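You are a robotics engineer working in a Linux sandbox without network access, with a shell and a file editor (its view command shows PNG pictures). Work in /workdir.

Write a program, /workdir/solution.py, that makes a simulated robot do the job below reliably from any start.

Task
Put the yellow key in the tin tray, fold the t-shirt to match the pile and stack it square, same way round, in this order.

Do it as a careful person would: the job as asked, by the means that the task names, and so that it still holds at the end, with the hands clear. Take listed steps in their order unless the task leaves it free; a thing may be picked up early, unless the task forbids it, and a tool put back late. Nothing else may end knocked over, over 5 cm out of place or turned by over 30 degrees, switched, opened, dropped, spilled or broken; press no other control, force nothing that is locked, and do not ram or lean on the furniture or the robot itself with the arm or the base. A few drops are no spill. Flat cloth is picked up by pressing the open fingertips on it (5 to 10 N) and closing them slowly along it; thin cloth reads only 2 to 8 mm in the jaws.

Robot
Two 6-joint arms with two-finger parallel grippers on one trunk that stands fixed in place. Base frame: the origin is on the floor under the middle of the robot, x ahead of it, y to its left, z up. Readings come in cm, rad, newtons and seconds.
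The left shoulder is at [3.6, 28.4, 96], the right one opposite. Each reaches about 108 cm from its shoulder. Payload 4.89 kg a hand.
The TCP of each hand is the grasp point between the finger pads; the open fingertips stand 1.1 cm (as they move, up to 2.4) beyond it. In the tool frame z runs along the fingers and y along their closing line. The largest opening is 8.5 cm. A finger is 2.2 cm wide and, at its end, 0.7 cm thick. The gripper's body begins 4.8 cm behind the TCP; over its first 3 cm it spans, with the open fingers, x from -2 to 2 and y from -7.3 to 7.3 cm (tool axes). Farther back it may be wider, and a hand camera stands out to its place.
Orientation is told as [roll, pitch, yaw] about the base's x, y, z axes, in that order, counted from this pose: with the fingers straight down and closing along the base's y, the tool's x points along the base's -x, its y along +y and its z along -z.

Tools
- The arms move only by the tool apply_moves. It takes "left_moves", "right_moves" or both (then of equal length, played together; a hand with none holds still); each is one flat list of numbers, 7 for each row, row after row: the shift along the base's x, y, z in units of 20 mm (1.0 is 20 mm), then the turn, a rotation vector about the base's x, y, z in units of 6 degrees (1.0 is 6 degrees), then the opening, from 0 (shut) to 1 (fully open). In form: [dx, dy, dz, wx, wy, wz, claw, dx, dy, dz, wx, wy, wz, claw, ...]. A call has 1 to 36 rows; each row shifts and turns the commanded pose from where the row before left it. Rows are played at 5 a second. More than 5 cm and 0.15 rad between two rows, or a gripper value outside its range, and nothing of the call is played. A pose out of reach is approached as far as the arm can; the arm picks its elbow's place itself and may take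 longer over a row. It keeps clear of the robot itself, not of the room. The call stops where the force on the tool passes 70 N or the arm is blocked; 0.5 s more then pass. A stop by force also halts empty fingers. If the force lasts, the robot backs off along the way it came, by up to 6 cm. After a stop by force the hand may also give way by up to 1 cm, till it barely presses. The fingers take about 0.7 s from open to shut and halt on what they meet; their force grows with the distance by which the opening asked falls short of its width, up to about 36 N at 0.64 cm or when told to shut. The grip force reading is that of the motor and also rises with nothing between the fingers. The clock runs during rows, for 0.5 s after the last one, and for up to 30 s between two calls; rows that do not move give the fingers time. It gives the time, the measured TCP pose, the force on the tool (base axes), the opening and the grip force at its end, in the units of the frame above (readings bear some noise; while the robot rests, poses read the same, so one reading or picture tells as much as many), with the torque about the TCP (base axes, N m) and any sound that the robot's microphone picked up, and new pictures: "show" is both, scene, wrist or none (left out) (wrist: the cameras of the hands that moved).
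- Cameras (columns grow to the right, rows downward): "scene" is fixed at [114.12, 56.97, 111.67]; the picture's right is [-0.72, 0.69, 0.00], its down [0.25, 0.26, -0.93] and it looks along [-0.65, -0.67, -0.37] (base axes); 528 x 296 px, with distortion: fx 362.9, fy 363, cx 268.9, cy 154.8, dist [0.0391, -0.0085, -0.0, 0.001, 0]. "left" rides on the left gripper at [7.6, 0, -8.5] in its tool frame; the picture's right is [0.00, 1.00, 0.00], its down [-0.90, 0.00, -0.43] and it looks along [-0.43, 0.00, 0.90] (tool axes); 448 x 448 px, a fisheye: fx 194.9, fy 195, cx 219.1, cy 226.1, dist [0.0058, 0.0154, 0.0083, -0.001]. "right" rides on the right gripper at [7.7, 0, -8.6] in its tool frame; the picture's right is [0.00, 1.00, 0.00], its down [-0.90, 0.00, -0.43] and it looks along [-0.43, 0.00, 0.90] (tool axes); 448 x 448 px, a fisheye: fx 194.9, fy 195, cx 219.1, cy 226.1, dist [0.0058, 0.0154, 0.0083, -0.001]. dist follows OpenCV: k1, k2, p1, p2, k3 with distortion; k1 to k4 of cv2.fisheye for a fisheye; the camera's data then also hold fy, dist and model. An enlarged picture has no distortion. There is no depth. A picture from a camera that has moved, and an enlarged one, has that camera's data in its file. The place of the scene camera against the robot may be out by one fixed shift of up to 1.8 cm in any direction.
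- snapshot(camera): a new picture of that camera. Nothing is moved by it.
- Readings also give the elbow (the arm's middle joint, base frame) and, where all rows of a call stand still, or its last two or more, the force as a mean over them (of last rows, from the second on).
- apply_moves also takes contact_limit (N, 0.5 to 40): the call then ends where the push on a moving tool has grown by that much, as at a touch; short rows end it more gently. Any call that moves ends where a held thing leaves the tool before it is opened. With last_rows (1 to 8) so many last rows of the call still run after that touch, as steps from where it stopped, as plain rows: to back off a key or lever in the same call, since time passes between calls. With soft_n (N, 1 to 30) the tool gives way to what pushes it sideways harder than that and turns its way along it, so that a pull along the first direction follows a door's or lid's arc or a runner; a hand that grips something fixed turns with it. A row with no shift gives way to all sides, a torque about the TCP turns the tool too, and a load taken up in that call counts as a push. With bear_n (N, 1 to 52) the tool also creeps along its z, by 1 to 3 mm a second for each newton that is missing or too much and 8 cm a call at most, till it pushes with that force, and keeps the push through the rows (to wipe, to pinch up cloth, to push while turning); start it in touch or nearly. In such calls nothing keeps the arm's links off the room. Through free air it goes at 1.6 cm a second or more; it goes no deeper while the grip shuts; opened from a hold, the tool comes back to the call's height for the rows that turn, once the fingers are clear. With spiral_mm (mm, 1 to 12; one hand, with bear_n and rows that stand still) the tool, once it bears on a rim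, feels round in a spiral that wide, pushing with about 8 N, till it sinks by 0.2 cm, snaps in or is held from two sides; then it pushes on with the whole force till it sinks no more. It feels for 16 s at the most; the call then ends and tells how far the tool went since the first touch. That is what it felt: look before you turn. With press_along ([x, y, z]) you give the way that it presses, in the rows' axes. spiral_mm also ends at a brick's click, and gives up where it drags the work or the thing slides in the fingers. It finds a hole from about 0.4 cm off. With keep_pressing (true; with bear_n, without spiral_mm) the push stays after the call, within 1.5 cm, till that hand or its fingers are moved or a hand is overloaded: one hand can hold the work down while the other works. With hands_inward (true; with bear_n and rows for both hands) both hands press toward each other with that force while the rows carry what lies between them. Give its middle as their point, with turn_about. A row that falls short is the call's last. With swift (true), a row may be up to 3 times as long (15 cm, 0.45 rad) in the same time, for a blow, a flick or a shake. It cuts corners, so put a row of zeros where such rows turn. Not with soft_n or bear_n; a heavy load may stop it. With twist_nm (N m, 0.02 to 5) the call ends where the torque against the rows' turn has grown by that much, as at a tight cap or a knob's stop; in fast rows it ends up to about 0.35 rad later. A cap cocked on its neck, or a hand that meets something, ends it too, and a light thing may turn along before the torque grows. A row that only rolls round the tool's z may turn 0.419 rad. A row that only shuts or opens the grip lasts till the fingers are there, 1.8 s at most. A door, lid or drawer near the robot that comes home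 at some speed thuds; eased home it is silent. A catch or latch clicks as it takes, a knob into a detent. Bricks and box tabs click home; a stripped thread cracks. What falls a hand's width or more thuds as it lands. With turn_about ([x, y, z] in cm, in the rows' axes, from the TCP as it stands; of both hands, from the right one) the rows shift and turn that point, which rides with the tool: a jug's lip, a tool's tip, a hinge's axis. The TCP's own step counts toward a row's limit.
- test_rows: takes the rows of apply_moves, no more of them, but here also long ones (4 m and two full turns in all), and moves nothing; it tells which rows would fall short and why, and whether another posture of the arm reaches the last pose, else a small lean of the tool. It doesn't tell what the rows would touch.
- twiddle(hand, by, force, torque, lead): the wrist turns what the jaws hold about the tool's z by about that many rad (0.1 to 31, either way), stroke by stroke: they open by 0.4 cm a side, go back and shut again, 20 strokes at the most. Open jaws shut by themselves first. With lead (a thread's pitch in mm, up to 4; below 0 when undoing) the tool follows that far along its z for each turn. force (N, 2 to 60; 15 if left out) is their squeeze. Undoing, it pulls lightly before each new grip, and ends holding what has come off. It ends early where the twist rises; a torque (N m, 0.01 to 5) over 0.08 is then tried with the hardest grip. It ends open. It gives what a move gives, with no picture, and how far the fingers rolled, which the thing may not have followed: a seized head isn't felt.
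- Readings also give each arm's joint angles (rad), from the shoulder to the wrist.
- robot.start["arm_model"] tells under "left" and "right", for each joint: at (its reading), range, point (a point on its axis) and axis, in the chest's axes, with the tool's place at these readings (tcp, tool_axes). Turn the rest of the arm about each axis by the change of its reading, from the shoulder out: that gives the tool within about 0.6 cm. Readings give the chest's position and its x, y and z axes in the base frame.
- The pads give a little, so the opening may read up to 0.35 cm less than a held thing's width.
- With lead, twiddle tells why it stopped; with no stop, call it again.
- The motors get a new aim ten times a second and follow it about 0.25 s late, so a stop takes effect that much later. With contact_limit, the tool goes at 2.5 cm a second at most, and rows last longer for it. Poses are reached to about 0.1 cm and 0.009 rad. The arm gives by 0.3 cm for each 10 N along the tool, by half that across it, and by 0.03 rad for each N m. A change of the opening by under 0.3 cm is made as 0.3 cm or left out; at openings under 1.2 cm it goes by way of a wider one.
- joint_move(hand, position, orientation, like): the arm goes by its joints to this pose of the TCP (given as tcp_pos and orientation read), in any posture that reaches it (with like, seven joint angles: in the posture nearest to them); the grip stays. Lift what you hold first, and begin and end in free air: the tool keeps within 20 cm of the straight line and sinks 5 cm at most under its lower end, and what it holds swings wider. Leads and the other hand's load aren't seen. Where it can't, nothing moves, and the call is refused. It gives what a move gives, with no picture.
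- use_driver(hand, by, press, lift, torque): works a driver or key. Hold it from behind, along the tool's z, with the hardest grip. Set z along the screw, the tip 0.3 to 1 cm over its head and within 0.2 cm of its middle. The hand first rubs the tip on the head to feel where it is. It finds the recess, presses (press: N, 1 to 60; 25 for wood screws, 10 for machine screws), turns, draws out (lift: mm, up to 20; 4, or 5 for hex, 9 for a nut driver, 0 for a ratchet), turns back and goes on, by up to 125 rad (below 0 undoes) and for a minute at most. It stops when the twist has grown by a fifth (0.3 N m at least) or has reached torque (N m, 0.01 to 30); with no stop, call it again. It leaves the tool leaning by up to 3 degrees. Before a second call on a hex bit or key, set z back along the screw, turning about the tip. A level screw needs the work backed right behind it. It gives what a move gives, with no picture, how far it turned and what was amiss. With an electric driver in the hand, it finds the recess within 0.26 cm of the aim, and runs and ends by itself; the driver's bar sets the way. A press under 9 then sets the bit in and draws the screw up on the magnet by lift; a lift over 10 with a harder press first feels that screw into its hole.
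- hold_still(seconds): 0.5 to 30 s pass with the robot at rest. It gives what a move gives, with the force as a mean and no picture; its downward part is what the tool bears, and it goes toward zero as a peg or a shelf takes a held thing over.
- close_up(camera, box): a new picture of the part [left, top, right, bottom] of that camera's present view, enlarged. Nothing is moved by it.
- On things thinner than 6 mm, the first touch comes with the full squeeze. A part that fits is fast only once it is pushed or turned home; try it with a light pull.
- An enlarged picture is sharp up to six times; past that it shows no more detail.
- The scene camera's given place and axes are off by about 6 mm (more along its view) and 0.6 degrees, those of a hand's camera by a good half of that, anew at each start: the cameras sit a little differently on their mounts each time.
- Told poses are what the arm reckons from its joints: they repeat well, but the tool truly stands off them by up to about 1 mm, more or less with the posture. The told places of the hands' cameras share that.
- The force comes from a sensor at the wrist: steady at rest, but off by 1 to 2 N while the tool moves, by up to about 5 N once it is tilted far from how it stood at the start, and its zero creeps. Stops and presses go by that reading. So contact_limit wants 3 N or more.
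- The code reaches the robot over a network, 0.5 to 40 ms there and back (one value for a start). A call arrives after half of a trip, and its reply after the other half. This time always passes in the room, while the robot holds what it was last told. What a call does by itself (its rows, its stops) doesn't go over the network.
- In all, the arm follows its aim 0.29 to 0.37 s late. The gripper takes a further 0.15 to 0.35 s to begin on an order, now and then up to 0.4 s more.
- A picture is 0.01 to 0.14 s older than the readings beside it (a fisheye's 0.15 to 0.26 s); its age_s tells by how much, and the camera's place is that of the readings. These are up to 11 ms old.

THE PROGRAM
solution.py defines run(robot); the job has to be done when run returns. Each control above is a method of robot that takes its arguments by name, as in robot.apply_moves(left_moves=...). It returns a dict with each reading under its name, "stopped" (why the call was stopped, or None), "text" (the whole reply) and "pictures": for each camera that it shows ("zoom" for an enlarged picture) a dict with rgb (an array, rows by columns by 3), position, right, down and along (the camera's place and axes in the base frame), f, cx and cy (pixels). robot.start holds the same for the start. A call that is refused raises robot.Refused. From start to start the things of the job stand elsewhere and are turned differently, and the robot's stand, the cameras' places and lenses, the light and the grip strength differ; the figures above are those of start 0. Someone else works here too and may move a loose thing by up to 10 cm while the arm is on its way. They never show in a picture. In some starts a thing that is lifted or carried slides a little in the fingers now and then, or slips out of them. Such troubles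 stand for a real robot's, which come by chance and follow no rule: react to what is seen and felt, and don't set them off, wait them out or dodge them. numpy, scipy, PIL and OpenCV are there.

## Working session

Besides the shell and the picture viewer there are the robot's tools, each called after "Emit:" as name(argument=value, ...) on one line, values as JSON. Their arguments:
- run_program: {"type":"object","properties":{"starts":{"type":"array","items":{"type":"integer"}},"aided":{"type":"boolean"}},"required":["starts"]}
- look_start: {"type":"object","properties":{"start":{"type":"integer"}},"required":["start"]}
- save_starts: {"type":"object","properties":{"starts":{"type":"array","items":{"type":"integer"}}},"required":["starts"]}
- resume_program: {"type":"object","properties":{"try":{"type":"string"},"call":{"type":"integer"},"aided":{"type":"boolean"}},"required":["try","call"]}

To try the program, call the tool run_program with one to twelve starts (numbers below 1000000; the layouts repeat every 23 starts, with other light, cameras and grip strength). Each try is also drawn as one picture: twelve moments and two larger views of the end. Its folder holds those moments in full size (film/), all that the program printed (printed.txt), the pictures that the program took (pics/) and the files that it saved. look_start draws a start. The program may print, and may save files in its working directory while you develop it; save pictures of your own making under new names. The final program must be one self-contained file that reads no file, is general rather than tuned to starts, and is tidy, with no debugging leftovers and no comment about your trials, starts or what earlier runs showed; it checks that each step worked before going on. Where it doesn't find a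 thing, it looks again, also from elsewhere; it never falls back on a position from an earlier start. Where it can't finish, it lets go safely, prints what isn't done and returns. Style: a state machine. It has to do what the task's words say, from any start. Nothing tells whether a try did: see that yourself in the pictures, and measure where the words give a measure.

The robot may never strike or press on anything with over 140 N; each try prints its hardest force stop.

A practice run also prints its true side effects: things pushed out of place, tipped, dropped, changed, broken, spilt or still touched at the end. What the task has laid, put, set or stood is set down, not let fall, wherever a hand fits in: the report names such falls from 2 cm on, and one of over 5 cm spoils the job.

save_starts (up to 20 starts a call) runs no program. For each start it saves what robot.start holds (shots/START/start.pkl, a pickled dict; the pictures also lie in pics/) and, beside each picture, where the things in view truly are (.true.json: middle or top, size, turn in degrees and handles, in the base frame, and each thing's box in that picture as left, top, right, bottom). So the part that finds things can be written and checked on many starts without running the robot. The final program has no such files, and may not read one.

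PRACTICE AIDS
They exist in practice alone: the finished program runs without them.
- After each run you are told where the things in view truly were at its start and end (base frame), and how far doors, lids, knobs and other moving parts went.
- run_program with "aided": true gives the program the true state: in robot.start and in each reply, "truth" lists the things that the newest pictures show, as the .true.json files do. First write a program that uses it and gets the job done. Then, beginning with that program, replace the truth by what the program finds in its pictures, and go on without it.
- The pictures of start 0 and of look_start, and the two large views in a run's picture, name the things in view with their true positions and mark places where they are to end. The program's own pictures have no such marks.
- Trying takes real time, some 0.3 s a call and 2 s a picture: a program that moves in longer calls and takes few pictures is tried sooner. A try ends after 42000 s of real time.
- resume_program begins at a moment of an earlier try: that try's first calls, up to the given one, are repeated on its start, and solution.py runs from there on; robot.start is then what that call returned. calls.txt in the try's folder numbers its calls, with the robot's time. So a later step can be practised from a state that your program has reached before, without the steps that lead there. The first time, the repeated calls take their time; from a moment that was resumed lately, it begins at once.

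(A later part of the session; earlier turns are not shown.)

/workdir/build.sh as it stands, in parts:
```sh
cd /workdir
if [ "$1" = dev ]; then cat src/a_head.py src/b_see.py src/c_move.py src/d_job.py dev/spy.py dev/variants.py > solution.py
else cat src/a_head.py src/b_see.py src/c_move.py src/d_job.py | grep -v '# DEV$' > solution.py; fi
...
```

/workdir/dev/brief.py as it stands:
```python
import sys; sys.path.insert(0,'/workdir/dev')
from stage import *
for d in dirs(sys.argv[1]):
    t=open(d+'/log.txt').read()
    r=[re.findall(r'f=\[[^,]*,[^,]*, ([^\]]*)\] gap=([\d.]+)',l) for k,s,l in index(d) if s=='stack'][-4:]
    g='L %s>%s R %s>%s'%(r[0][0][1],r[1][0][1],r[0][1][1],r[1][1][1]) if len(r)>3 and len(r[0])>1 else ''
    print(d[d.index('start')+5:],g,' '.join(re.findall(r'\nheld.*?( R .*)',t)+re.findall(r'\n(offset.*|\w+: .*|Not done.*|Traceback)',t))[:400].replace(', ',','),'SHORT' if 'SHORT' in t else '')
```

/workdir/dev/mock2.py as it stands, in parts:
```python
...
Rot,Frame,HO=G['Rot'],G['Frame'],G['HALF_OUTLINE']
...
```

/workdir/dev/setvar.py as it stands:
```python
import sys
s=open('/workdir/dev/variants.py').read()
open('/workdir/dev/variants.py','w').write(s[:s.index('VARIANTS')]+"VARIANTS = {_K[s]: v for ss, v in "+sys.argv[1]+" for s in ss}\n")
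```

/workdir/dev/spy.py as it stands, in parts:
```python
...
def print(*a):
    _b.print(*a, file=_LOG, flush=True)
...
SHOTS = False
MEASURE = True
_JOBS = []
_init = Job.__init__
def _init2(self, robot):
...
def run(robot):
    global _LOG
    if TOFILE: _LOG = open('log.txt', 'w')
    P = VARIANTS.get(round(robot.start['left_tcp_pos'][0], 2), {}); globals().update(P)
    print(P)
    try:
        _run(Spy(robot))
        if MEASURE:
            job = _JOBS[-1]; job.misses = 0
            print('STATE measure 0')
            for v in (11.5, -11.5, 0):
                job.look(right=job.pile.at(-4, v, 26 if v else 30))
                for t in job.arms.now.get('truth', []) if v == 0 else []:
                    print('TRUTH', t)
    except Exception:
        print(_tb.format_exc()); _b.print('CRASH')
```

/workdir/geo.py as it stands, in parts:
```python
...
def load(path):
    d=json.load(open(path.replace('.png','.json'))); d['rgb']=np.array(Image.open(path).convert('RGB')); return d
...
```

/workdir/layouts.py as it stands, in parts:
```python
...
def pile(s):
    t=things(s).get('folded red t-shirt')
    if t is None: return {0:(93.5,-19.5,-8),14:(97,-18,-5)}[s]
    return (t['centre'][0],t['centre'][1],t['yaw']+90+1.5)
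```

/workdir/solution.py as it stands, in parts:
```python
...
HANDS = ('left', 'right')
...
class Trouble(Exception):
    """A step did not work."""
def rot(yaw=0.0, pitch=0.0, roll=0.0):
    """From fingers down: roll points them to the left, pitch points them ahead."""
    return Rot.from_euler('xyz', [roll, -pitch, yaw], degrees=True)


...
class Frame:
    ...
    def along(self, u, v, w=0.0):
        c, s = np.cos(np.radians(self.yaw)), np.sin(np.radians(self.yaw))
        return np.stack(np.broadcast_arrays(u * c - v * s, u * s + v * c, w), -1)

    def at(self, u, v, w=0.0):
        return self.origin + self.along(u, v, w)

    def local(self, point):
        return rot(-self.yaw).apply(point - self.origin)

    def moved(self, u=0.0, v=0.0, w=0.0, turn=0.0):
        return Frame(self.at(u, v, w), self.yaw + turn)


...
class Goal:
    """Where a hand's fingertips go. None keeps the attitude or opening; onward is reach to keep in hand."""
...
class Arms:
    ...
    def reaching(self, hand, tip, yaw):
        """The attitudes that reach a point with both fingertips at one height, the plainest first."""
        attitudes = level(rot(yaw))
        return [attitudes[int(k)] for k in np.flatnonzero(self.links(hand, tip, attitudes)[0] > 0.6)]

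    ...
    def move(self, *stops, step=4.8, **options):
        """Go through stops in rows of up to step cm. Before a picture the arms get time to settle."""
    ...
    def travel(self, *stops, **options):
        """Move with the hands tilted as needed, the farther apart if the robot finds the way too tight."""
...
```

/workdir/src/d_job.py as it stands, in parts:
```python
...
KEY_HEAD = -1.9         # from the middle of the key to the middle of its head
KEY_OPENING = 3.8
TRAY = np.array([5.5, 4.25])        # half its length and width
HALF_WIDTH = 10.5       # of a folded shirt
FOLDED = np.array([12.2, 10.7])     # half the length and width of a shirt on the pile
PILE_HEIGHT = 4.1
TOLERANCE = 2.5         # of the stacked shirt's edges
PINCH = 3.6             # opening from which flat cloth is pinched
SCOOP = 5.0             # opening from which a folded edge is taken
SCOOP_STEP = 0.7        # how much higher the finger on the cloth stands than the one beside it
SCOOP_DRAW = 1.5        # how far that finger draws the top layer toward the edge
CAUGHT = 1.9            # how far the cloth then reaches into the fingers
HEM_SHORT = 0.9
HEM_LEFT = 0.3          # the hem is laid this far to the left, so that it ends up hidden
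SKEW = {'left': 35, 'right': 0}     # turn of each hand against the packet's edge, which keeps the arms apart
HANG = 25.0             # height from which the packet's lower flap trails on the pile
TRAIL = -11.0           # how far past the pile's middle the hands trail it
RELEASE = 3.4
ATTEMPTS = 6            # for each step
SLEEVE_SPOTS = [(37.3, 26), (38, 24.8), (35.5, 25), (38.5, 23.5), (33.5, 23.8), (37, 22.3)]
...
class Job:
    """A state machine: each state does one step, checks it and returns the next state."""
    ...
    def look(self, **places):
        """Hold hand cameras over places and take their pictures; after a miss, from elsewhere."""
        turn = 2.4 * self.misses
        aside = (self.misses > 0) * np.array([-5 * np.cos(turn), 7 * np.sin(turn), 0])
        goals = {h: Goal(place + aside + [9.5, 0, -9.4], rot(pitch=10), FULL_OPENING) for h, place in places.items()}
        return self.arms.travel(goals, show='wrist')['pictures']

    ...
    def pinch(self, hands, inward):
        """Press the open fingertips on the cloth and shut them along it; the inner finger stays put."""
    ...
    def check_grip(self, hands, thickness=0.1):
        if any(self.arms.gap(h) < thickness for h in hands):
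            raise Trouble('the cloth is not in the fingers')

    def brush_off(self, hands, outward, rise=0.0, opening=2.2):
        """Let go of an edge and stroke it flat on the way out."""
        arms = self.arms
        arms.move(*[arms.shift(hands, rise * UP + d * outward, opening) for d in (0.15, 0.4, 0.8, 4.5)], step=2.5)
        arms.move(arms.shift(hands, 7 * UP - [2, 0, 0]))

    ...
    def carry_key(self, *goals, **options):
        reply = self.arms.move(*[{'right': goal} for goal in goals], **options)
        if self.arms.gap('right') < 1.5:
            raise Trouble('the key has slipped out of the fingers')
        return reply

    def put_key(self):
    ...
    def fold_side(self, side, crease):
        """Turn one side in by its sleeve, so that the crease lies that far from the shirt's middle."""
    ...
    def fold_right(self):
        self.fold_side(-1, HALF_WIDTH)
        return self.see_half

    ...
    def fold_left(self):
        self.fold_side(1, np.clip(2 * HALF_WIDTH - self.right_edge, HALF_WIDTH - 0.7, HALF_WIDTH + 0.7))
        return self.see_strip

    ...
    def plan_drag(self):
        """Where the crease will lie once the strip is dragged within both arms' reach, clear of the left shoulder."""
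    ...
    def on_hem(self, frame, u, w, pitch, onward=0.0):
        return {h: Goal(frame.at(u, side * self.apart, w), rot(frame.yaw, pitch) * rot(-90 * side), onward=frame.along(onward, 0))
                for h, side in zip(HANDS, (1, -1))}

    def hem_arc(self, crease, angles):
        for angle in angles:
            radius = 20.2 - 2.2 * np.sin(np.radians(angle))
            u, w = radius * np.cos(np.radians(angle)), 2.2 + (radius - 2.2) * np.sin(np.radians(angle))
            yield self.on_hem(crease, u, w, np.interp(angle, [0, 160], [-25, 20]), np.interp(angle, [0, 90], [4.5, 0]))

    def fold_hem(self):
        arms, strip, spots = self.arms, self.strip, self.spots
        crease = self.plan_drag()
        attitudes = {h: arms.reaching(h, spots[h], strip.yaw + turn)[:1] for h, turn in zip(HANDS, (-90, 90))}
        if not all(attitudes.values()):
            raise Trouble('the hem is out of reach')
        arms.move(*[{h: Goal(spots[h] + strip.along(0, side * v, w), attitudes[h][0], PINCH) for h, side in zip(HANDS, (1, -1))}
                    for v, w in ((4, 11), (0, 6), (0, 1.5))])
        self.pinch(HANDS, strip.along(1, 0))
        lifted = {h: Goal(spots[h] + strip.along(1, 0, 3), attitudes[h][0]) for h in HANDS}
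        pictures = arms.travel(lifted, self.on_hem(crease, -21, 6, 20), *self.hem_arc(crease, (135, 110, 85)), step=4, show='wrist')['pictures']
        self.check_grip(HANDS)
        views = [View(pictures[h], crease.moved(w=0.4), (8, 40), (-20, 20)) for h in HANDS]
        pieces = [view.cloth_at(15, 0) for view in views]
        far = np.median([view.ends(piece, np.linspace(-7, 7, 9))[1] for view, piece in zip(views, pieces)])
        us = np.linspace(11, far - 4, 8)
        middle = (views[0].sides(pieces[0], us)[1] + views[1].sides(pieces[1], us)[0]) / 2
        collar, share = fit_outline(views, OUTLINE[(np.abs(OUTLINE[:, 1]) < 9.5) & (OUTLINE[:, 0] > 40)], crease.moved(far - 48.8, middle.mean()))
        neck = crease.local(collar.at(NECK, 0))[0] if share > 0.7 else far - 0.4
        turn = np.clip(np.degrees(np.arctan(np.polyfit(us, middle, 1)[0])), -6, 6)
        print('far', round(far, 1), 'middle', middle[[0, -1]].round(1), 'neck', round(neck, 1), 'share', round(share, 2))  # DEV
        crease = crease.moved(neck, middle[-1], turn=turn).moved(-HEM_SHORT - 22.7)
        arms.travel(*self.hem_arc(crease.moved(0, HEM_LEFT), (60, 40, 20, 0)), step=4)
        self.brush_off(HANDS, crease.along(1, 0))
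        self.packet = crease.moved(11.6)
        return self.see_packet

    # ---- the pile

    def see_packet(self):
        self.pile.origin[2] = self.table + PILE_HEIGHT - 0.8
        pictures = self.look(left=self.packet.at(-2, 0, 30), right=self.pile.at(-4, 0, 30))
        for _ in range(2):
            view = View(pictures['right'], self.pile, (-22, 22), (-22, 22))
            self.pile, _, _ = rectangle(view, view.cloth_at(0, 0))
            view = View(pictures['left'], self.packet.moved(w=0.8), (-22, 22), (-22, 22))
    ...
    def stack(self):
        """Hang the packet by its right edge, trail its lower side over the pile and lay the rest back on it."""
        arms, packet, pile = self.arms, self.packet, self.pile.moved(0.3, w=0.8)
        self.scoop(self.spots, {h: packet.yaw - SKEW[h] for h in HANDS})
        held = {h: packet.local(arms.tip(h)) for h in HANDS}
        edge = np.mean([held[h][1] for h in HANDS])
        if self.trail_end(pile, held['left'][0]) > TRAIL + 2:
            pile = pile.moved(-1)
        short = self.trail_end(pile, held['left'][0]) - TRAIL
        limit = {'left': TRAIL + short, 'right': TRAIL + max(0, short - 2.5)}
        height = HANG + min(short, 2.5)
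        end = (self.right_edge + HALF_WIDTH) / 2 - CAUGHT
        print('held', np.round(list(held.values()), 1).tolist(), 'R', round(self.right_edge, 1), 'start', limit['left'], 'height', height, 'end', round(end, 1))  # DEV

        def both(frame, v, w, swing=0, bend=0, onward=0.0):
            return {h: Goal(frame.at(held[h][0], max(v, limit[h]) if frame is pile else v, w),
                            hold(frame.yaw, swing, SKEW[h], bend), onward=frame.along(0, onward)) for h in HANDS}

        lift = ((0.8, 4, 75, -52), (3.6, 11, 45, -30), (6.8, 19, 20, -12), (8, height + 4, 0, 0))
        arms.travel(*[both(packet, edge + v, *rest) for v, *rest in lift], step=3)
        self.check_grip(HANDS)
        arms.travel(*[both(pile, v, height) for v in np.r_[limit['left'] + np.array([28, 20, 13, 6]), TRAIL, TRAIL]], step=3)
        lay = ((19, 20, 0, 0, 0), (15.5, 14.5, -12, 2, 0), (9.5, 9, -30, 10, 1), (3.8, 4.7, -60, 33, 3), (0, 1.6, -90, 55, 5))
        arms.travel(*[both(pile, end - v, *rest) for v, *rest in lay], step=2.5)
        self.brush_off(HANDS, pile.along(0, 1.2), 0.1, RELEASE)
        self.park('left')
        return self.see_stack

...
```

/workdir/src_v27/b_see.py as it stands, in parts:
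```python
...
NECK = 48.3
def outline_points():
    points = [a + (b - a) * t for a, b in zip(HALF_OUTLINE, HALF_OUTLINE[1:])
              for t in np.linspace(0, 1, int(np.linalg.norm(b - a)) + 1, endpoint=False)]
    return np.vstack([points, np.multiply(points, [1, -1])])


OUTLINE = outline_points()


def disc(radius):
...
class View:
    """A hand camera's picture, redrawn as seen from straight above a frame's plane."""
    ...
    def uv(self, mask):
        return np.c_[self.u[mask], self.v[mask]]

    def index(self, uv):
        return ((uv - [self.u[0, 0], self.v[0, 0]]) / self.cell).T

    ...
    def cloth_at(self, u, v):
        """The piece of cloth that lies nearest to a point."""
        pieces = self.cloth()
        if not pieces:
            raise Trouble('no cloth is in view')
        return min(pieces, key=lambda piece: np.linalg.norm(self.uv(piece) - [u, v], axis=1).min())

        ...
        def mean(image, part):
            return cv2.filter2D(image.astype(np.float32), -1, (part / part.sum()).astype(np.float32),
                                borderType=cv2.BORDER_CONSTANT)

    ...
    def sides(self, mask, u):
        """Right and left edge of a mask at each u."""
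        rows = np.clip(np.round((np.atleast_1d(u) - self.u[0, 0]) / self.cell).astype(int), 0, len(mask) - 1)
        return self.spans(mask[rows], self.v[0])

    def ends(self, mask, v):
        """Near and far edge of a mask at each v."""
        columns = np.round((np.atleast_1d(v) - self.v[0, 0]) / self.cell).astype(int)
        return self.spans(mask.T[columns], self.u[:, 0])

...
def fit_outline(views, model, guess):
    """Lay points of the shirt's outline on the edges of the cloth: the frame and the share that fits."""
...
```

```bash
cd /workdir; python3 - <<'E'
s=open('src/d_job.py').read()
def rep(a,b):
    global s
    assert s.count(a)==1,a
    s=s.replace(a,b)
rep("KEY_OPENING = 3.8\n","KEY_OPENING = 3.8       # of the fingers around the key's head\n")
rep("HALF_WIDTH = 10.5       # of a folded shirt\n","")
rep("PILE_HEIGHT = 4.1\n","PILE_HEIGHT = 4.1\nSTRIP = 20.3            # width with the sides folded in; it spreads a little when it is turned over\nRIGHT_CREASE = 9.8      # from the shirt's middle\n")
rep("CAUGHT = 1.9 ","CAUGHT = 2.3 ")
rep("HEM_SHORT = 0.9\n","HEM_SHORT = 0.9         # the hem is laid this far short of the neck\n")
rep("HEM_LEFT = 0.3          # the hem is laid this far to the left, so that it ends up hidden","HEM_LEFT = 0.3          # and this far to the left, so that it ends up hidden")
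rep("HANG = 25.0 ","HANG = 24.4 ")
rep("RELEASE = 3.4\n","RELEASE = 2.7           # opening with which the packet's edge is stroked flat\n")
rep("self.fold_side(-1, HALF_WIDTH)","self.fold_side(-1, RIGHT_CREASE)")
rep("self.fold_side(1, np.clip(2 * HALF_WIDTH - self.right_edge, HALF_WIDTH - 0.7, HALF_WIDTH + 0.7))","self.fold_side(1, STRIP - np.clip(self.right_edge, RIGHT_CREASE - 1.2, RIGHT_CREASE + 0.7))")
rep("end = (self.right_edge + HALF_WIDTH) / 2 - CAUGHT","end = FOLDED[1] - CAUGHT")
a=s.index("    def fold_hem(self):"); b=s.index("    # ---- the pile")
s=s[:a]+'''    def find_crease(self, pictures, planned):
        """With the hem held up: where the crease has to lie for the hem to meet the collar, or None."""
        views = [View(pictures[h], planned.moved(w=0.4), (8, 40), (-22, 22)) for h in HANDS]
        with suppress(Trouble):
            pieces = [view.cloth_at(15, 0) for view in views]
            far = np.median([view.ends(piece, np.median(view.uv(piece)[:, 1]) + np.linspace(-6, 6, 9))[1]
                             for view, piece in zip(views, pieces)])
            us = np.linspace(11, far - 4, 8)
            middle = (views[0].sides(pieces[0], us)[1] + views[1].sides(pieces[1], us)[0]) / 2
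            collar, share = fit_outline(views, COLLAR, planned.moved(far - 48.8, middle.mean()))
            neck = planned.local(collar.at(NECK, 0))[0] if share > 0.7 else far - 0.4
            turn = np.clip(np.degrees(np.arctan(np.polyfit(us, middle, 1)[0])), -6, 6)
            print('far', round(far, 1), 'middle', middle[[0, -1]].round(1), 'neck', round(neck, 1), 'share', round(share, 2))  # DEV
            return planned.moved(neck, middle[-1], turn=turn).moved(-HEM_SHORT - 22.7)
        return None

    def fold_hem(self):
        arms, strip, spots = self.arms, self.strip, self.spots
        planned = self.plan_drag()
        attitudes = {h: arms.reaching(h, spots[h], strip.yaw + turn)[:1] for h, turn in zip(HANDS, (-90, 90))}
        if not all(attitudes.values()):
            raise Trouble('the hem is out of reach')
        arms.move(*[{h: Goal(spots[h] + strip.along(0, side * v, w), attitudes[h][0], PINCH) for h, side in zip(HANDS, (1, -1))}
                    for v, w in ((4, 11), (0, 6), (0, 1.5))])
        self.pinch(HANDS, strip.along(1, 0))
        lifted = {h: Goal(spots[h] + strip.along(1, 0, 3), attitudes[h][0]) for h in HANDS}
        drag = [lifted, self.on_hem(planned, -21, 6, 20), *self.hem_arc(planned, (135, 110, 85))]
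        for way in (drag, self.hem_arc(planned, [72])):
            pictures = arms.travel(*way, step=4, show='wrist')['pictures']
            self.check_grip(HANDS)
            crease = self.find_crease(pictures, planned)
            if crease:
                break
        crease = crease or planned
        arms.travel(*self.hem_arc(crease.moved(0, HEM_LEFT), (60, 40, 20, 0)), step=4)
        self.brush_off(HANDS, crease.along(1, 0))
        self.packet = crease.moved(11.6)
        return self.see_packet

'''+s[b:]
open('src/d_job.py','w').write(s)
s=open('src/b_see.py').read()
rep("OUTLINE = outline_points()\n","OUTLINE = outline_points()\nCOLLAR = OUTLINE[(np.abs(OUTLINE[:, 1]) < 9.5) & (OUTLINE[:, 0] > 40)]\n")
open('src/b_see.py','w').write(s)
s=open('dev/spy.py').read()
rep("""                    print('TRUTH', t)
""","""                    print('TRUTH', t)
            if PAT and not job.undone:
                arms = job.arms; pile = job.pile.moved(w=0.8)
                def show(name):
                    job.look(right=job.pile.at(-4, 0, 30))
                    print('AFTER', name, [t for t in arms.now.get('truth', []) if t['name'] == 'red t-shirt'])
                def go(*ps, **kw):
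                    arms.travel(*[{'right': Goal(pile.at(*p), rot(pile.yaw), 8.5)} for p in ps], **kw)
                for v in (5, -5):
                    go((-9.5, v, 7)); go((-9.5, v, PAT), (-9.5, v, PAT), step=1.5); go((-9.5, v, 7))
                show('pat')
                for v in (5, -5):
                    go((0, v, 7)); go((-1, v, PAT + 0.3), (-14.5, v, PAT + 0.3), step=2); go((-15, v, 7))
                show('stroke')
""")
rep("MEASURE = True\n","MEASURE = True\nPAT = 1.8\n")
rep("        return rep\n","""        for t in rep.get('truth', []) if rep.get('pictures') else []:
            if t['name'] == 'red t-shirt': print('   top_z', t['top_z'], 'c', t['centre'])
        return rep
""")
open('dev/spy.py','w').write(s)
E
grep -n HALF_WIDTH src/*.py dev/mock2.py; python3 dev/setvar.py "[((2,6,7,9,12,16),dict(PAT=1.3))]"; sh build.sh dev; python3 dev/mock2.py q 0 7 | tail -5; python3 - <<'E'
import sys; sys.path.insert(0,'/workdir')
import solution as S, numpy as np
from geo import load
j=S.Job.__new__(S.Job); j.table=74.1; j.edge=55.0
import builtins; S.print=builtins.print
pl=S.Frame(np.array([58.5,16.5,74.1]),6)
p={h:{k:(np.array(v) if isinstance(v,list) else v) for k,v in load(f'runs/028_start0/pics/045_{h}.png').items()} for h in S.HANDS}
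print(j.find_crease(p,pl))
E
```

```text
0 t 126 {'reachl': (0.1, 35), 'cam': (1.8, 25), 'j6': (85.2, 49), 'x': (35.4, 57), 'reachr': (0.6, 71), 'apart': (0.8, 88)} ['[ 37.3 -26.    0. ] [ -0. -40.  -6.]', '[37.3 26.   0. ] [0. 0. 4.]', 'start -11.0 height 24.4 end 8.4'] packet [71. 21.  4.]
7 t 126 {'reachl': (0.0, 35), 'cam': (7.1, 41), 'j6': (69.7, 49), 'x': (30.9, 57), 'reachr': (0.8, 80), 'apart': (1.1, 92)} ['[ 37.3 -26.    0. ] [ -0. -14.  -7.]', '[37.3 26.   0. ] [ 0.  0. -2.]', 'start -11.0 height 24.4 end 8.4'] packet [67. 28.  0.]
far 23.8 middle [3.  3.3] neck 23.7 share 1.0
Frame(origin=array([58.40034296, 18.99919551, 74.1       ]), yaw=np.float64(7.952509049399641))
```

Emit:
run_program(starts=[0,1,2,3,6,7,9,12,16,17,18,21], aided=true)

```text
start 0: the program ran to its end; ended at 148 s after 73 calls; force stops 0; side effects: none; picture: runs/029_start0/film.png
truly, at the start (base frame, cm): yellow key middle [67.5, -15.9, 74.9], turned 66.0 degrees; key tray top [65.0, -27.0, 74.4], turned -90.0 degrees; red t-shirt middle [88.1, 22.0, 74.2], its own corners (two of the hem, then the upper outer ends) [[63.5, 2.0, 74.2], [60.9, 38.3, 74.3], [98.8, 50.3, 74.3], [102.8, -4.4, 74.3]], the middle of its top edge [110.4, 23.7, 74.2], 100% lying open; tin tray middle [65.0, -27.0, 75.1], turned -90.0 degrees
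truly, at the end (base frame, cm): yellow key middle [65.1, -27.0, 75.3], turned -5.0 degrees; key tray top [65.0, -27.0, 74.4], turned -90.0 degrees; red t-shirt middle [90.2, -22.6, 79.4], its own corners (two of the hem, then the upper outer ends) [[102.8, -17.8, 78.6], [100.0, -24.7, 78.3], [93.1, -17.7, 78.3], [93.0, -28.2, 79.9]], the middle of its top edge [102.2, -23.1, 79.2], 27% lying open; folded red t-shirt middle [91.4, -22.3, 77.1], turned -92.0 degrees; folded red t-shirt middle [91.1, -23.4, 75.0], turned -95.0 degrees; tin tray middle [65.0, -27.0, 75.1], turned -90.0 degrees

start 1: the program ran to its end; ended at 150 s after 73 calls; force stops 0; side effects: none; picture: runs/029_start1/film.png
truly, at the start (base frame, cm): yellow key middle [58.7, -4.5, 74.9], turned 12.0 degrees; key tray top [60.0, -22.0, 74.4], turned -90.0 degrees; red t-shirt middle [86.5, 21.0, 74.2], its own corners (two of the hem, then the upper outer ends) [[60.3, 3.1, 74.2], [60.8, 39.6, 74.3], [99.6, 48.2, 74.3], [98.8, -6.7, 74.3]], the middle of its top edge [108.9, 20.7, 74.2], 100% lying open; tin tray middle [60.0, -22.0, 75.1], turned -90.0 degrees; folded red t-shirt middle [84.7, -17.7, 77.1], turned -80.0 degrees; folded red t-shirt middle [85.0, -17.9, 75.0], turned -83.0 degrees
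truly, at the end (base frame, cm): yellow key middle [60.0, -22.2, 75.3], turned -2.0 degrees; key tray top [60.0, -22.0, 74.4], turned -90.0 degrees; red t-shirt middle [82.6, -18.4, 79.5], its own corners (two of the hem, then the upper outer ends) [[92.1, -4.6, 78.2], [85.8, -17.2, 78.9], [84.0, -20.6, 79.5], [87.3, -23.9, 79.5]], the middle of its top edge [96.1, -15.9, 78.3], 29% lying open; folded red t-shirt middle [84.7, -17.7, 77.1], turned -80.0 degrees; folded red t-shirt middle [85.0, -17.9, 75.0], turned -83.0 degrees; tin tray middle [60.0, -22.0, 75.1], turned -90.0 degrees

start 2: the program ran to its end; ended at 151 s after 73 calls; force stops 0; side effects: none; picture: runs/029_start2/film.png
truly, at the start (base frame, cm): yellow key middle [55.8, 2.7, 74.9], turned 175.0 degrees; key tray top [55.0, -17.0, 74.4], turned -90.0 degrees; red t-shirt middle [79.2, 31.9, 74.2], its own corners (two of the hem, then the upper outer ends) [[51.4, 16.6, 74.2], [55.4, 52.8, 74.3], [94.8, 57.8, 74.3], [88.8, 3.2, 74.3]], the middle of its top edge [101.5, 29.5, 74.2], 100% lying open; tin tray middle [55.0, -17.0, 75.1], turned -90.0 degrees; folded red t-shirt middle [81.7, -15.3, 77.1], turned -101.0 degrees; folded red t-shirt middle [81.3, -16.7, 75.0], turned -104.0 degrees
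truly, at the end (base frame, cm): yellow key middle [54.9, -17.7, 75.3], turned -178.0 degrees; key tray top [55.0, -17.0, 74.4], turned -90.0 degrees; red t-shirt middle [80.5, -14.9, 79.4], its own corners (two of the hem, then the upper outer ends) [[93.1, -10.4, 78.7], [90.3, -20.6, 78.3], [83.7, -8.2, 78.2], [83.6, -20.8, 79.5]], the middle of its top edge [91.8, -20.6, 78.3], 26% lying open; folded red t-shirt middle [81.7, -15.3, 77.1], turned -101.0 degrees; folded red t-shirt middle [81.3, -16.7, 75.0], turned -104.0 degrees; tin tray middle [55.0, -17.0, 75.1], turned -90.0 degrees

start 3: the program ran to its end; ended at 147 s after 73 calls; force stops 0; side effects: none; picture: runs/029_start3/film.png
truly, at the start (base frame, cm): yellow key middle [59.6, 4.9, 74.9], turned 97.0 degrees; key tray top [57.4, -8.5, 74.4], turned 11.0 degrees; red t-shirt middle [80.3, 40.1, 74.2], its own corners (two of the hem, then the upper outer ends) [[53.4, 23.2, 74.2], [55.3, 59.7, 74.3], [94.4, 66.9, 74.3], [91.6, 12.1, 74.3]], the middle of its top edge [102.7, 39.0, 74.2], 100% lying open; tin tray middle [57.4, -8.5, 75.1], turned 11.0 degrees; folded red t-shirt middle [83.1, -6.4, 77.1], turned -100.0 degrees; folded red t-shirt middle [82.7, -7.8, 75.0], turned -103.0 degrees
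truly, at the end (base frame, cm): yellow key middle [57.7, -8.5, 75.3], turned 100.0 degrees; key tray top [57.4, -8.5, 74.4], turned 11.0 degrees; red t-shirt middle [78.2, -5.9, 79.8], its own corners (two of the hem, then the upper outer ends) [[92.2, -7.3, 79.7], [88.3, -12.0, 79.0], [79.6, -10.4, 79.2], [81.6, -10.8, 80.2]], the middle of its top edge [88.5, -9.1, 80.3], 24% lying open; folded red t-shirt middle [83.1, -6.4, 77.1], turned -100.0 degrees; folded red t-shirt middle [82.7, -7.8, 75.0], turned -103.0 degrees; tin tray middle [57.4, -8.5, 75.1], turned 11.0 degrees

start 6: the program ran to its end; ended at 149 s after 73 calls; force stops 0; side effects: none; picture: runs/029_start6/film.png
truly, at the start (base frame, cm): yellow key middle [62.8, -4.1, 74.9], turned -139.0 degrees; key tray top [60.0, -17.0, 74.4], turned -90.0 degrees; red t-shirt middle [81.3, 33.8, 74.2], its own corners (two of the hem, then the upper outer ends) [[53.5, 18.4, 74.2], [57.4, 54.7, 74.3], [96.8, 59.7, 74.3], [91.0, 5.1, 74.3]], the middle of its top edge [103.6, 31.4, 74.2], 100% lying open; tin tray middle [60.0, -17.0, 75.1], turned -90.0 degrees; folded red t-shirt middle [87.3, -18.0, 77.1], turned -92.0 degrees
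truly, at the end (base frame, cm): yellow key middle [59.9, -16.9, 75.3], turned 180.0 degrees; key tray top [60.0, -17.0, 74.4], turned -90.0 degrees; red t-shirt middle [86.8, -17.8, 79.3], its own corners (two of the hem, then the upper outer ends) [[98.2, -10.5, 78.7], [97.7, -23.6, 78.3], [89.9, -13.4, 78.2], [90.7, -22.0, 80.1]], the middle of its top edge [98.8, -18.5, 78.6], 27% lying open; folded red t-shirt middle [87.3, -18.0, 77.1], turned -92.0 degrees; folded red t-shirt middle [87.0, -19.1, 75.0], turned -95.0 degrees; tin tray middle [60.0, -17.0, 75.1], turned -90.0 degrees

start 7: the program ran to its end; ended at 145 s after 73 calls; force stops 0; side effects: none; picture: runs/029_start7/film.png
truly, at the start (base frame, cm): yellow key middle [60.9, -5.4, 74.9], turned -78.0 degrees; key tray top [60.0, -22.0, 74.4], turned -90.0 degrees; red t-shirt middle [84.8, 27.8, 74.2], its own corners (two of the hem, then the upper outer ends) [[58.2, 10.6, 74.2], [59.5, 47.0, 74.3], [98.5, 54.8, 74.3], [96.5, 0.0, 74.3]], the middle of its top edge [107.2, 27.0, 74.2], 100% lying open; tin tray middle [60.0, -22.0, 75.1], turned -90.0 degrees; folded red t-shirt middle [81.8, -16.7, 77.1], turned -84.0 degrees; folded red t-shirt middle [82.1, -17.1, 75.0], turned -86.0 degrees
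truly, at the end (base frame, cm): yellow key middle [60.0, -21.7, 75.3], turned 0.0 degrees; key tray top [60.0, -22.0, 74.4], turned -90.0 degrees; red t-shirt middle [79.8, -16.5, 79.3], its own corners (two of the hem, then the upper outer ends) [[87.0, -5.3, 78.6], [92.2, -21.4, 78.3], [84.0, -13.7, 78.2], [84.4, -20.4, 80.0]], the middle of its top edge [91.6, -13.5, 78.4], 30% lying open; folded red t-shirt middle [81.8, -16.7, 77.1], turned -84.0 degrees; folded red t-shirt middle [82.1, -17.1, 75.0], turned -86.0 degrees; tin tray middle [60.0, -22.0, 75.1], turned -90.0 degrees

start 9: the program ran to its end; ended at 99 s after 48 calls; force stops 0; side effects: none; picture: runs/029_start9/film.png
truly, at the start (base frame, cm): yellow key middle [61.2, 6.1, 74.9], turned -34.0 degrees; key tray top [60.0, -17.0, 74.4], turned -90.0 degrees; red t-shirt middle [80.6, 33.4, 74.2], its own corners (two of the hem, then the upper outer ends) [[54.9, 14.8, 74.2], [54.4, 51.3, 74.3], [92.9, 61.0, 74.3], [93.7, 6.1, 74.3]], the middle of its top edge [103.0, 33.7, 74.2], 100% lying open; tin tray middle [60.0, -17.0, 75.1], turned -90.0 degrees; folded red t-shirt middle [86.9, -14.0, 77.1], turned -108.0 degrees; folded red t-shirt middle [86.5, -14.7, 75.0], turned -111.0 degrees
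truly, at the end (base frame, cm): yellow key middle [59.8, -16.3, 75.3], turned -4.0 degrees; key tray top [60.0, -17.0, 74.4], turned -90.0 degrees; red t-shirt middle [58.8, 32.7, 74.2], its own corners (two of the hem, then the upper outer ends) [[51.7, 24.0, 77.1], [52.4, 39.7, 77.4], [68.7, 28.5, 75.6], [69.1, 36.7, 75.6]], the middle of its top edge [77.7, 32.5, 74.2], 36% lying open; folded red t-shirt middle [86.9, -14.0, 77.1], turned -108.0 degrees; folded red t-shirt middle [86.5, -14.7, 75.0], turned -111.0 degrees; tin tray middle [60.0, -17.0, 75.1], turned -90.0 degrees

start 12: the program ran to its end; ended at 162 s after 81 calls; force stops 0; side effects: none; picture: runs/029_start12/film.png
truly, at the start (base frame, cm): yellow key middle [57.2, 2.5, 74.9], turned -94.0 degrees; key tray top [60.0, -17.0, 74.4], turned -90.0 degrees; red t-shirt middle [80.7, 34.6, 74.2], its own corners (two of the hem, then the upper outer ends) [[54.8, 16.3, 74.2], [54.7, 52.7, 74.3], [93.3, 62.1, 74.3], [93.5, 7.2, 74.3]], the middle of its top edge [103.1, 34.7, 74.2], 100% lying open; tin tray middle [60.0, -17.0, 75.1], turned -90.0 degrees; folded red t-shirt middle [87.0, -17.1, 77.1], turned -80.0 degrees; folded red t-shirt middle [87.3, -17.2, 75.0], turned -83.0 degrees
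truly, at the end (base frame, cm): yellow key middle [60.1, -17.6, 75.4], turned -90.0 degrees; key tray top [60.0, -17.0, 74.4], turned -90.0 degrees; red t-shirt middle [85.3, -16.8, 79.4], its own corners (two of the hem, then the upper outer ends) [[94.0, -6.4, 78.8], [97.5, -21.5, 80.0], [86.3, -15.4, 78.2], [90.0, -21.0, 80.3]], the middle of its top edge [96.9, -14.0, 78.9], 29% lying open; folded red t-shirt middle [87.0, -17.1, 77.1], turned -80.0 degrees; folded red t-shirt middle [87.3, -17.2, 75.0], turned -83.0 degrees; tin tray middle [60.0, -17.0, 75.1], turned -90.0 degrees

start 16: the program ran to its end; ended at 150 s after 75 calls; force stops 0; side effects: none; picture: runs/029_start16/film.png
truly, at the start (base frame, cm): yellow key middle [54.5, -4.2, 74.9], turned 170.0 degrees; key tray top [55.0, -27.0, 74.4], turned -90.0 degrees; red t-shirt middle [76.1, 20.8, 74.2], its own corners (two of the hem, then the upper outer ends) [[50.3, 2.3, 74.2], [50.0, 38.8, 74.3], [88.5, 48.4, 74.3], [89.1, -6.5, 74.3]], the middle of its top edge [98.5, 21.0, 74.2], 100% lying open; tin tray middle [55.0, -27.0, 75.1], turned -90.0 degrees; folded red t-shirt middle [80.1, -27.6, 77.1], turned -76.0 degrees; folded red t-shirt middle [80.3, -27.7, 75.0], turned -79.0 degrees
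truly, at the end (base frame, cm): yellow key middle [54.9, -27.0, 75.3], turned 180.0 degrees; key tray top [55.0, -27.0, 74.4], turned -90.0 degrees; red t-shirt middle [73.9, -28.0, 80.0], its own corners (two of the hem, then the upper outer ends) [[85.9, -18.5, 79.0], [76.3, -24.8, 85.7], [80.8, -25.4, 78.2], [76.8, -29.1, 82.2]], the middle of its top edge [77.2, -24.0, 83.5], 20% lying open; folded red t-shirt middle [80.1, -27.6, 77.1], turned -76.0 degrees; folded red t-shirt middle [80.3, -27.7, 75.0], turned -79.0 degrees; tin tray middle [55.0, -27.0, 75.1], turned -90.0 degrees; switch carton middle [62.0, 82.0, 74.9], turned -96.0 degrees

start 17: the program ran to its end; ended at 149 s after 73 calls; force stops 0; side effects: none; picture: runs/029_start17/film.png
truly, at the start (base frame, cm): yellow key middle [67.9, -19.0, 74.9], turned 48.0 degrees; key tray top [60.0, -32.0, 74.4], turned -90.0 degrees; red t-shirt middle [83.6, 19.0, 74.2], its own corners (two of the hem, then the upper outer ends) [[56.3, 2.8, 74.2], [59.1, 39.1, 74.3], [98.3, 45.4, 74.3], [94.2, -9.3, 74.3]], the middle of its top edge [105.9, 17.3, 74.2], 100% lying open; tin tray middle [60.0, -32.0, 75.1], turned -90.0 degrees; folded red t-shirt middle [93.7, -27.3, 77.1], turned -84.0 degrees; folded red t-shirt middle [94.0, -27.7, 75.0], turned -87.0 degrees
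truly, at the end (base frame, cm): yellow key middle [60.0, -31.9, 75.3], turned -2.0 degrees; key tray top [60.0, -32.0, 74.4], turned -90.0 degrees; red t-shirt middle [91.9, -27.8, 79.2], its own corners (two of the hem, then the upper outer ends) [[101.2, -18.1, 78.7], [102.2, -34.8, 78.3], [93.5, -27.3, 78.2], [96.1, -32.2, 79.6]], the middle of its top edge [104.5, -26.0, 78.3], 30% lying open; folded red t-shirt middle [93.7, -27.3, 77.1], turned -84.0 degrees; folded red t-shirt middle [94.0, -27.7, 75.0], turned -87.0 degrees; switch carton middle [67.0, 77.0, 74.9], turned -96.0 degrees

start 18: the program ran to its end; ended at 159 s after 80 calls; force stops 0; side effects: none; picture: runs/029_start18/film.png
truly, at the start (base frame, cm): yellow key middle [60.3, -18.5, 74.9], turned 97.0 degrees; key tray top [59.6, -29.1, 74.4], turned -141.0 degrees; red t-shirt middle [79.0, 18.0, 74.2], its own corners (two of the hem, then the upper outer ends) [[54.3, -1.8, 74.2], [51.9, 34.6, 74.3], [89.9, 46.2, 74.3], [93.4, -8.5, 74.3]], the middle of its top edge [101.4, 19.5, 74.2], 100% lying open; tin tray middle [59.6, -29.1, 75.1], turned -141.0 degrees; folded red t-shirt middle [90.1, -29.8, 77.1], turned -91.0 degrees; folded red t-shirt middle [89.8, -30.8, 75.0], turned -94.0 degrees
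truly, at the end (base frame, cm): yellow key middle [59.8, -28.6, 75.3], turned 130.0 degrees; key tray top [59.6, -29.1, 74.4], turned -141.0 degrees; red t-shirt middle [88.5, -30.4, 79.2], its own corners (two of the hem, then the upper outer ends) [[99.9, -22.2, 78.7], [99.2, -37.6, 78.3], [90.6, -29.5, 78.2], [91.7, -34.6, 79.4]], the middle of its top edge [100.8, -29.4, 78.6], 29% lying open; folded red t-shirt middle [90.1, -29.8, 77.1], turned -91.0 degrees; folded red t-shirt middle [89.8, -30.8, 75.0], turned -94.0 degrees; switch carton middle [67.0, 77.0, 74.9], turned -96.0 degrees; tin tray middle [59.6, -29.1, 75.1], turned -141.0 degrees

start 21: the program ran to its end; ended at 147 s after 73 calls; force stops 0; side effects: none; picture: runs/029_start21/film.png
truly, at the start (base frame, cm): yellow key middle [67.2, -3.7, 74.9], turned -78.0 degrees; key tray top [60.0, -27.0, 74.4], turned -90.0 degrees; red t-shirt middle [76.6, 23.6, 74.2], its own corners (two of the hem, then the upper outer ends) [[50.7, 5.3, 74.2], [50.6, 41.7, 74.3], [89.2, 51.1, 74.3], [89.4, -3.8, 74.3]], the middle of its top edge [99.0, 23.7, 74.2], 100% lying open; tin tray middle [60.0, -27.0, 75.1], turned -90.0 degrees; folded red t-shirt middle [90.8, -22.3, 77.1], turned -80.0 degrees; folded red t-shirt middle [91.0, -22.5, 75.0], turned -83.0 degrees
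truly, at the end (base frame, cm): yellow key middle [59.5, -26.2, 75.3], turned -6.0 degrees; key tray top [60.0, -27.0, 74.4], turned -90.0 degrees; red t-shirt middle [90.1, -22.2, 79.3], its own corners (two of the hem, then the upper outer ends) [[97.3, -11.2, 78.9], [102.6, -27.8, 78.3], [91.0, -18.8, 78.2], [95.1, -25.8, 79.1]], the middle of its top edge [102.4, -20.5, 78.2], 29% lying open; folded red t-shirt middle [90.8, -22.3, 77.1], turned -80.0 degrees; folded red t-shirt middle [91.0, -22.5, 75.0], turned -83.0 degrees; switch carton middle [67.0, 82.0, 74.9], turned -96.0 degrees; tin tray middle [60.0, -27.0, 75.1], turned -90.0 degrees
```

```bash
cd /workdir; python3 dev/brief.py 029; sed -n '/STATE see_strip/,$p' runs/029_start9/log.txt | cut -c1-250 | head -40
```

```text
0   R 9.1 start -11.0 height 24.4 end 8.4 offset -0.0 outline [[-11.6,11.4],[-10.0,9.8]] 
1   R 9.1 start -11.0 height 24.4 end 8.4 offset 0.3 outline [[-14.2,11.2],[-10.0,10.4]] 
2   R 10.7 start -11.0 height 24.4 end 8.4 offset -1.7 outline [[-11.4,11.2],[-9.6,9.6]] 
3   R 10.4 start -11.0 height 24.4 end 8.4 offset -0.8 outline [[-12.2,11.6],[-10.4,9.6]] 
6   R 9.8 start -11.0 height 24.4 end 8.4 offset 0.0 outline [[-11.0,11.4],[-10.0,10.4]] 
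7   R 8.9 start -11.0 height 24.4 end 8.4 offset -0.1 outline [[-10.8,11.6],[-10.8,10.8]] 
9  fold_hem: a hand did not get where it was sent see_strip: the shirt is not where it was see_strip: the shirt is not where it was see_strip: the shirt is not where it was see_strip: the shirt is not where it was see_strip: the cloth is not where it should be Not done: fold the t-shirt,stack it square on the pile SHORT
12   R 9.0 start -11.0 height 24.4 end 8.4 put_key: a hand did not get where it was sent offset 1.2 outline [[-12.0,10.8],[-10.6,11.2]] 
16   R 9.3 start -11.0 height 24.4 end 8.4 offset -0.3 outline [[-10.8,11.4],[-10.6,9.8]] SHORT
17   R 8.9 start -7.0 height 26.9 end 8.4 offset 0.5 outline [[-12.0,10.8],[-11.4,10.8]] 
18   R 9.3 start -9.5 height 25.9 end 8.4 take_key: the key is not in the fingers offset 0.0 outline [[-11.8,10.8],[-11.4,10.6]] 
21   R 9.7 start -11.0 height 24.4 end 8.4 offset 0.4 outline [[-11.0,11.2],[-10.2,10.8]] 
STATE see_strip 57.5
  #27 t=60.0 real=6 l [80.4, 33.1, 107.1] o=[0, -10, 0] f=[0.1, 0.3, 0.0] gap=8.51 gf=0.0   PIC
   top_z 76.8 c [81.0, 33.6, 74.7]
share 1.0
edges [ -9.5  -9.7  -9.9  -9.9 -10.1 -10.3] [10.3 10.3 10.3 10.7 10.9 10.9]
STATE fold_hem 60.0
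  #28 t=63.7 real=16 l [55.0, 41.1, 78.0] o=[0, 0, -90] f=[0.4, 0.7, 1.4] gap=3.67 gf=0.0 | r [54.8, 25.8, 78.1] o=[0, 0, 90] f=[0.2, 0.1, 0.1] gap=3.67 gf=0.1   
  #29 t=65.1 real=42 l [55.0, 41.1, 77.0] o=[0, 0, -90] f=[-0.3, 0.4, 3.4] gap=3.67 gf=0.2 STOP stopped in row 4 (left hand): the force on the tool changed by as much as was asked; the c  
  #30 t=66.5 real=52 r [55.0, 25.7, 77.1] o=[0, 0, 90] f=[0.7, 0.1, 1.4] gap=3.67 gf=0.2 STOP stopped in row 5 (right hand): the force on the tool changed by as much as was asked; the   
  #31 t=69.2 real=207 l [56.8, 41.0, 77.1] o=[0, 0, -90] f=[-2.2, 0.5, 5.8] gap=0.31 gf=7.4 | r [56.7, 25.7, 77.1] o=[0, 0, 90] f=[-2.1, 0.1, 6.0] gap=0.2 gf=25.0   
  #32 t=72.0 real=93 l [33.1, 41.6, 82.1] o=[0, -11, -88] f=[1.1, -0.1, 1.0] gap=0.31 gf=7.1 | r [31.6, 25.6, 82.1] o=[-20, -4, 90] f=[1.4, 0.3, -0.8] gap=0.2 gf=24.0  SHORT left hand out of reach, approached as far as the arm can: row 8 (row 8: the 
   top_z 80.9 c [56.6, 32.9, 75.0]
fold_hem: a hand did not get where it was sent
TROUBLE Trouble('a hand did not get where it was sent')
  #33 t=74.6 real=196 l [55.8, 41.6, 82.2] o=[0, -11, -88] f=[-0.4, 0.6, 0.6] gap=0.31 gf=7.3 | r [54.3, 25.6, 82.1] o=[-20, -4, 90] f=[0.7, 0.2, -0.6] gap=0.2 gf=24.8   
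  #34 t=77.9 real=138 l [55.7, 41.6, 78.0] o=[0, -11, -88] f=[0.6, 0.4, 1.8] gap=0.31 gf=6.8 | r [54.3, 25.5, 77.9] o=[-20, -4, 90] f=[0.6, -0.1, 0.9] gap=0.2 gf=24.9   
  #35 t=79.3 real=54 l [55.7, 41.6, 77.8] o=[0, -11, -88] f=[0.2, 0.3, 1.4] gap=3.39 gf=0.1 | r [54.3, 25.6, 78.0] o=[-20, -4, 90] f=[1.6, 0.4, 2.1] gap=3.39 gf=0.1   
  #36 t=80.6 real=40 l [53.7, 41.6, 89.8] o=[0, -11, -88] f=[0.1, 0.3, 0.1] gap=3.39 gf=0.0 | r [52.3, 25.5, 89.9] o=[-20, -4, 90] f=[1.1, -0.2, -0.6] gap=3.39 gf=0.1   
STATE see_strip 80.6
  #37 t=84.1 real=45 l [84.2, 37.9, 107.1] o=[0, -10, 0] f=[0.1, 0.5, 0.4] gap=8.51 gf=0.1   PIC
   top_z 78.8 c [58.8, 32.7, 74.2]
share 0.09
see_strip: the shirt is not where it was
TROUBLE Trouble('the shirt is not where it was')
STATE see_strip 84.1
  #38 t=86.0 real=6 l [80.0, 26.1, 107.1] o=[0, -10, 0] f=[-0.2, 0.8, 0.1] gap=8.51 gf=0.1   PIC
   top_z 78.8 c [58.8, 32.7, 74.2]
share 0.06
see_strip: the shirt is not where it was
TROUBLE Trouble('the shirt is not where it was')
STATE see_strip 86.0
  #39 t=88.0 real=6 l [77.4, 38.7, 107.0] o=[0, -10, 0] f=[0.0, 0.2, 0.5] gap=8.51 gf=0.0   PIC
   top_z 78.8 c [58.8, 32.7, 74.2]
share 0.19
see_strip: the shirt is not where it was
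TROUBLE Trouble('the shirt is not where it was')
STATE see_strip 88.0
  #40 t=89.9 real=5 l [85.3, 31.8, 107.0] o=[0, -10, 0] f=[-0.2, 0.5, 0.7] gap=8.51 gf=0.0   PIC
   top_z 78.8 c [58.8, 32.7, 74.2]
share 0.06
```

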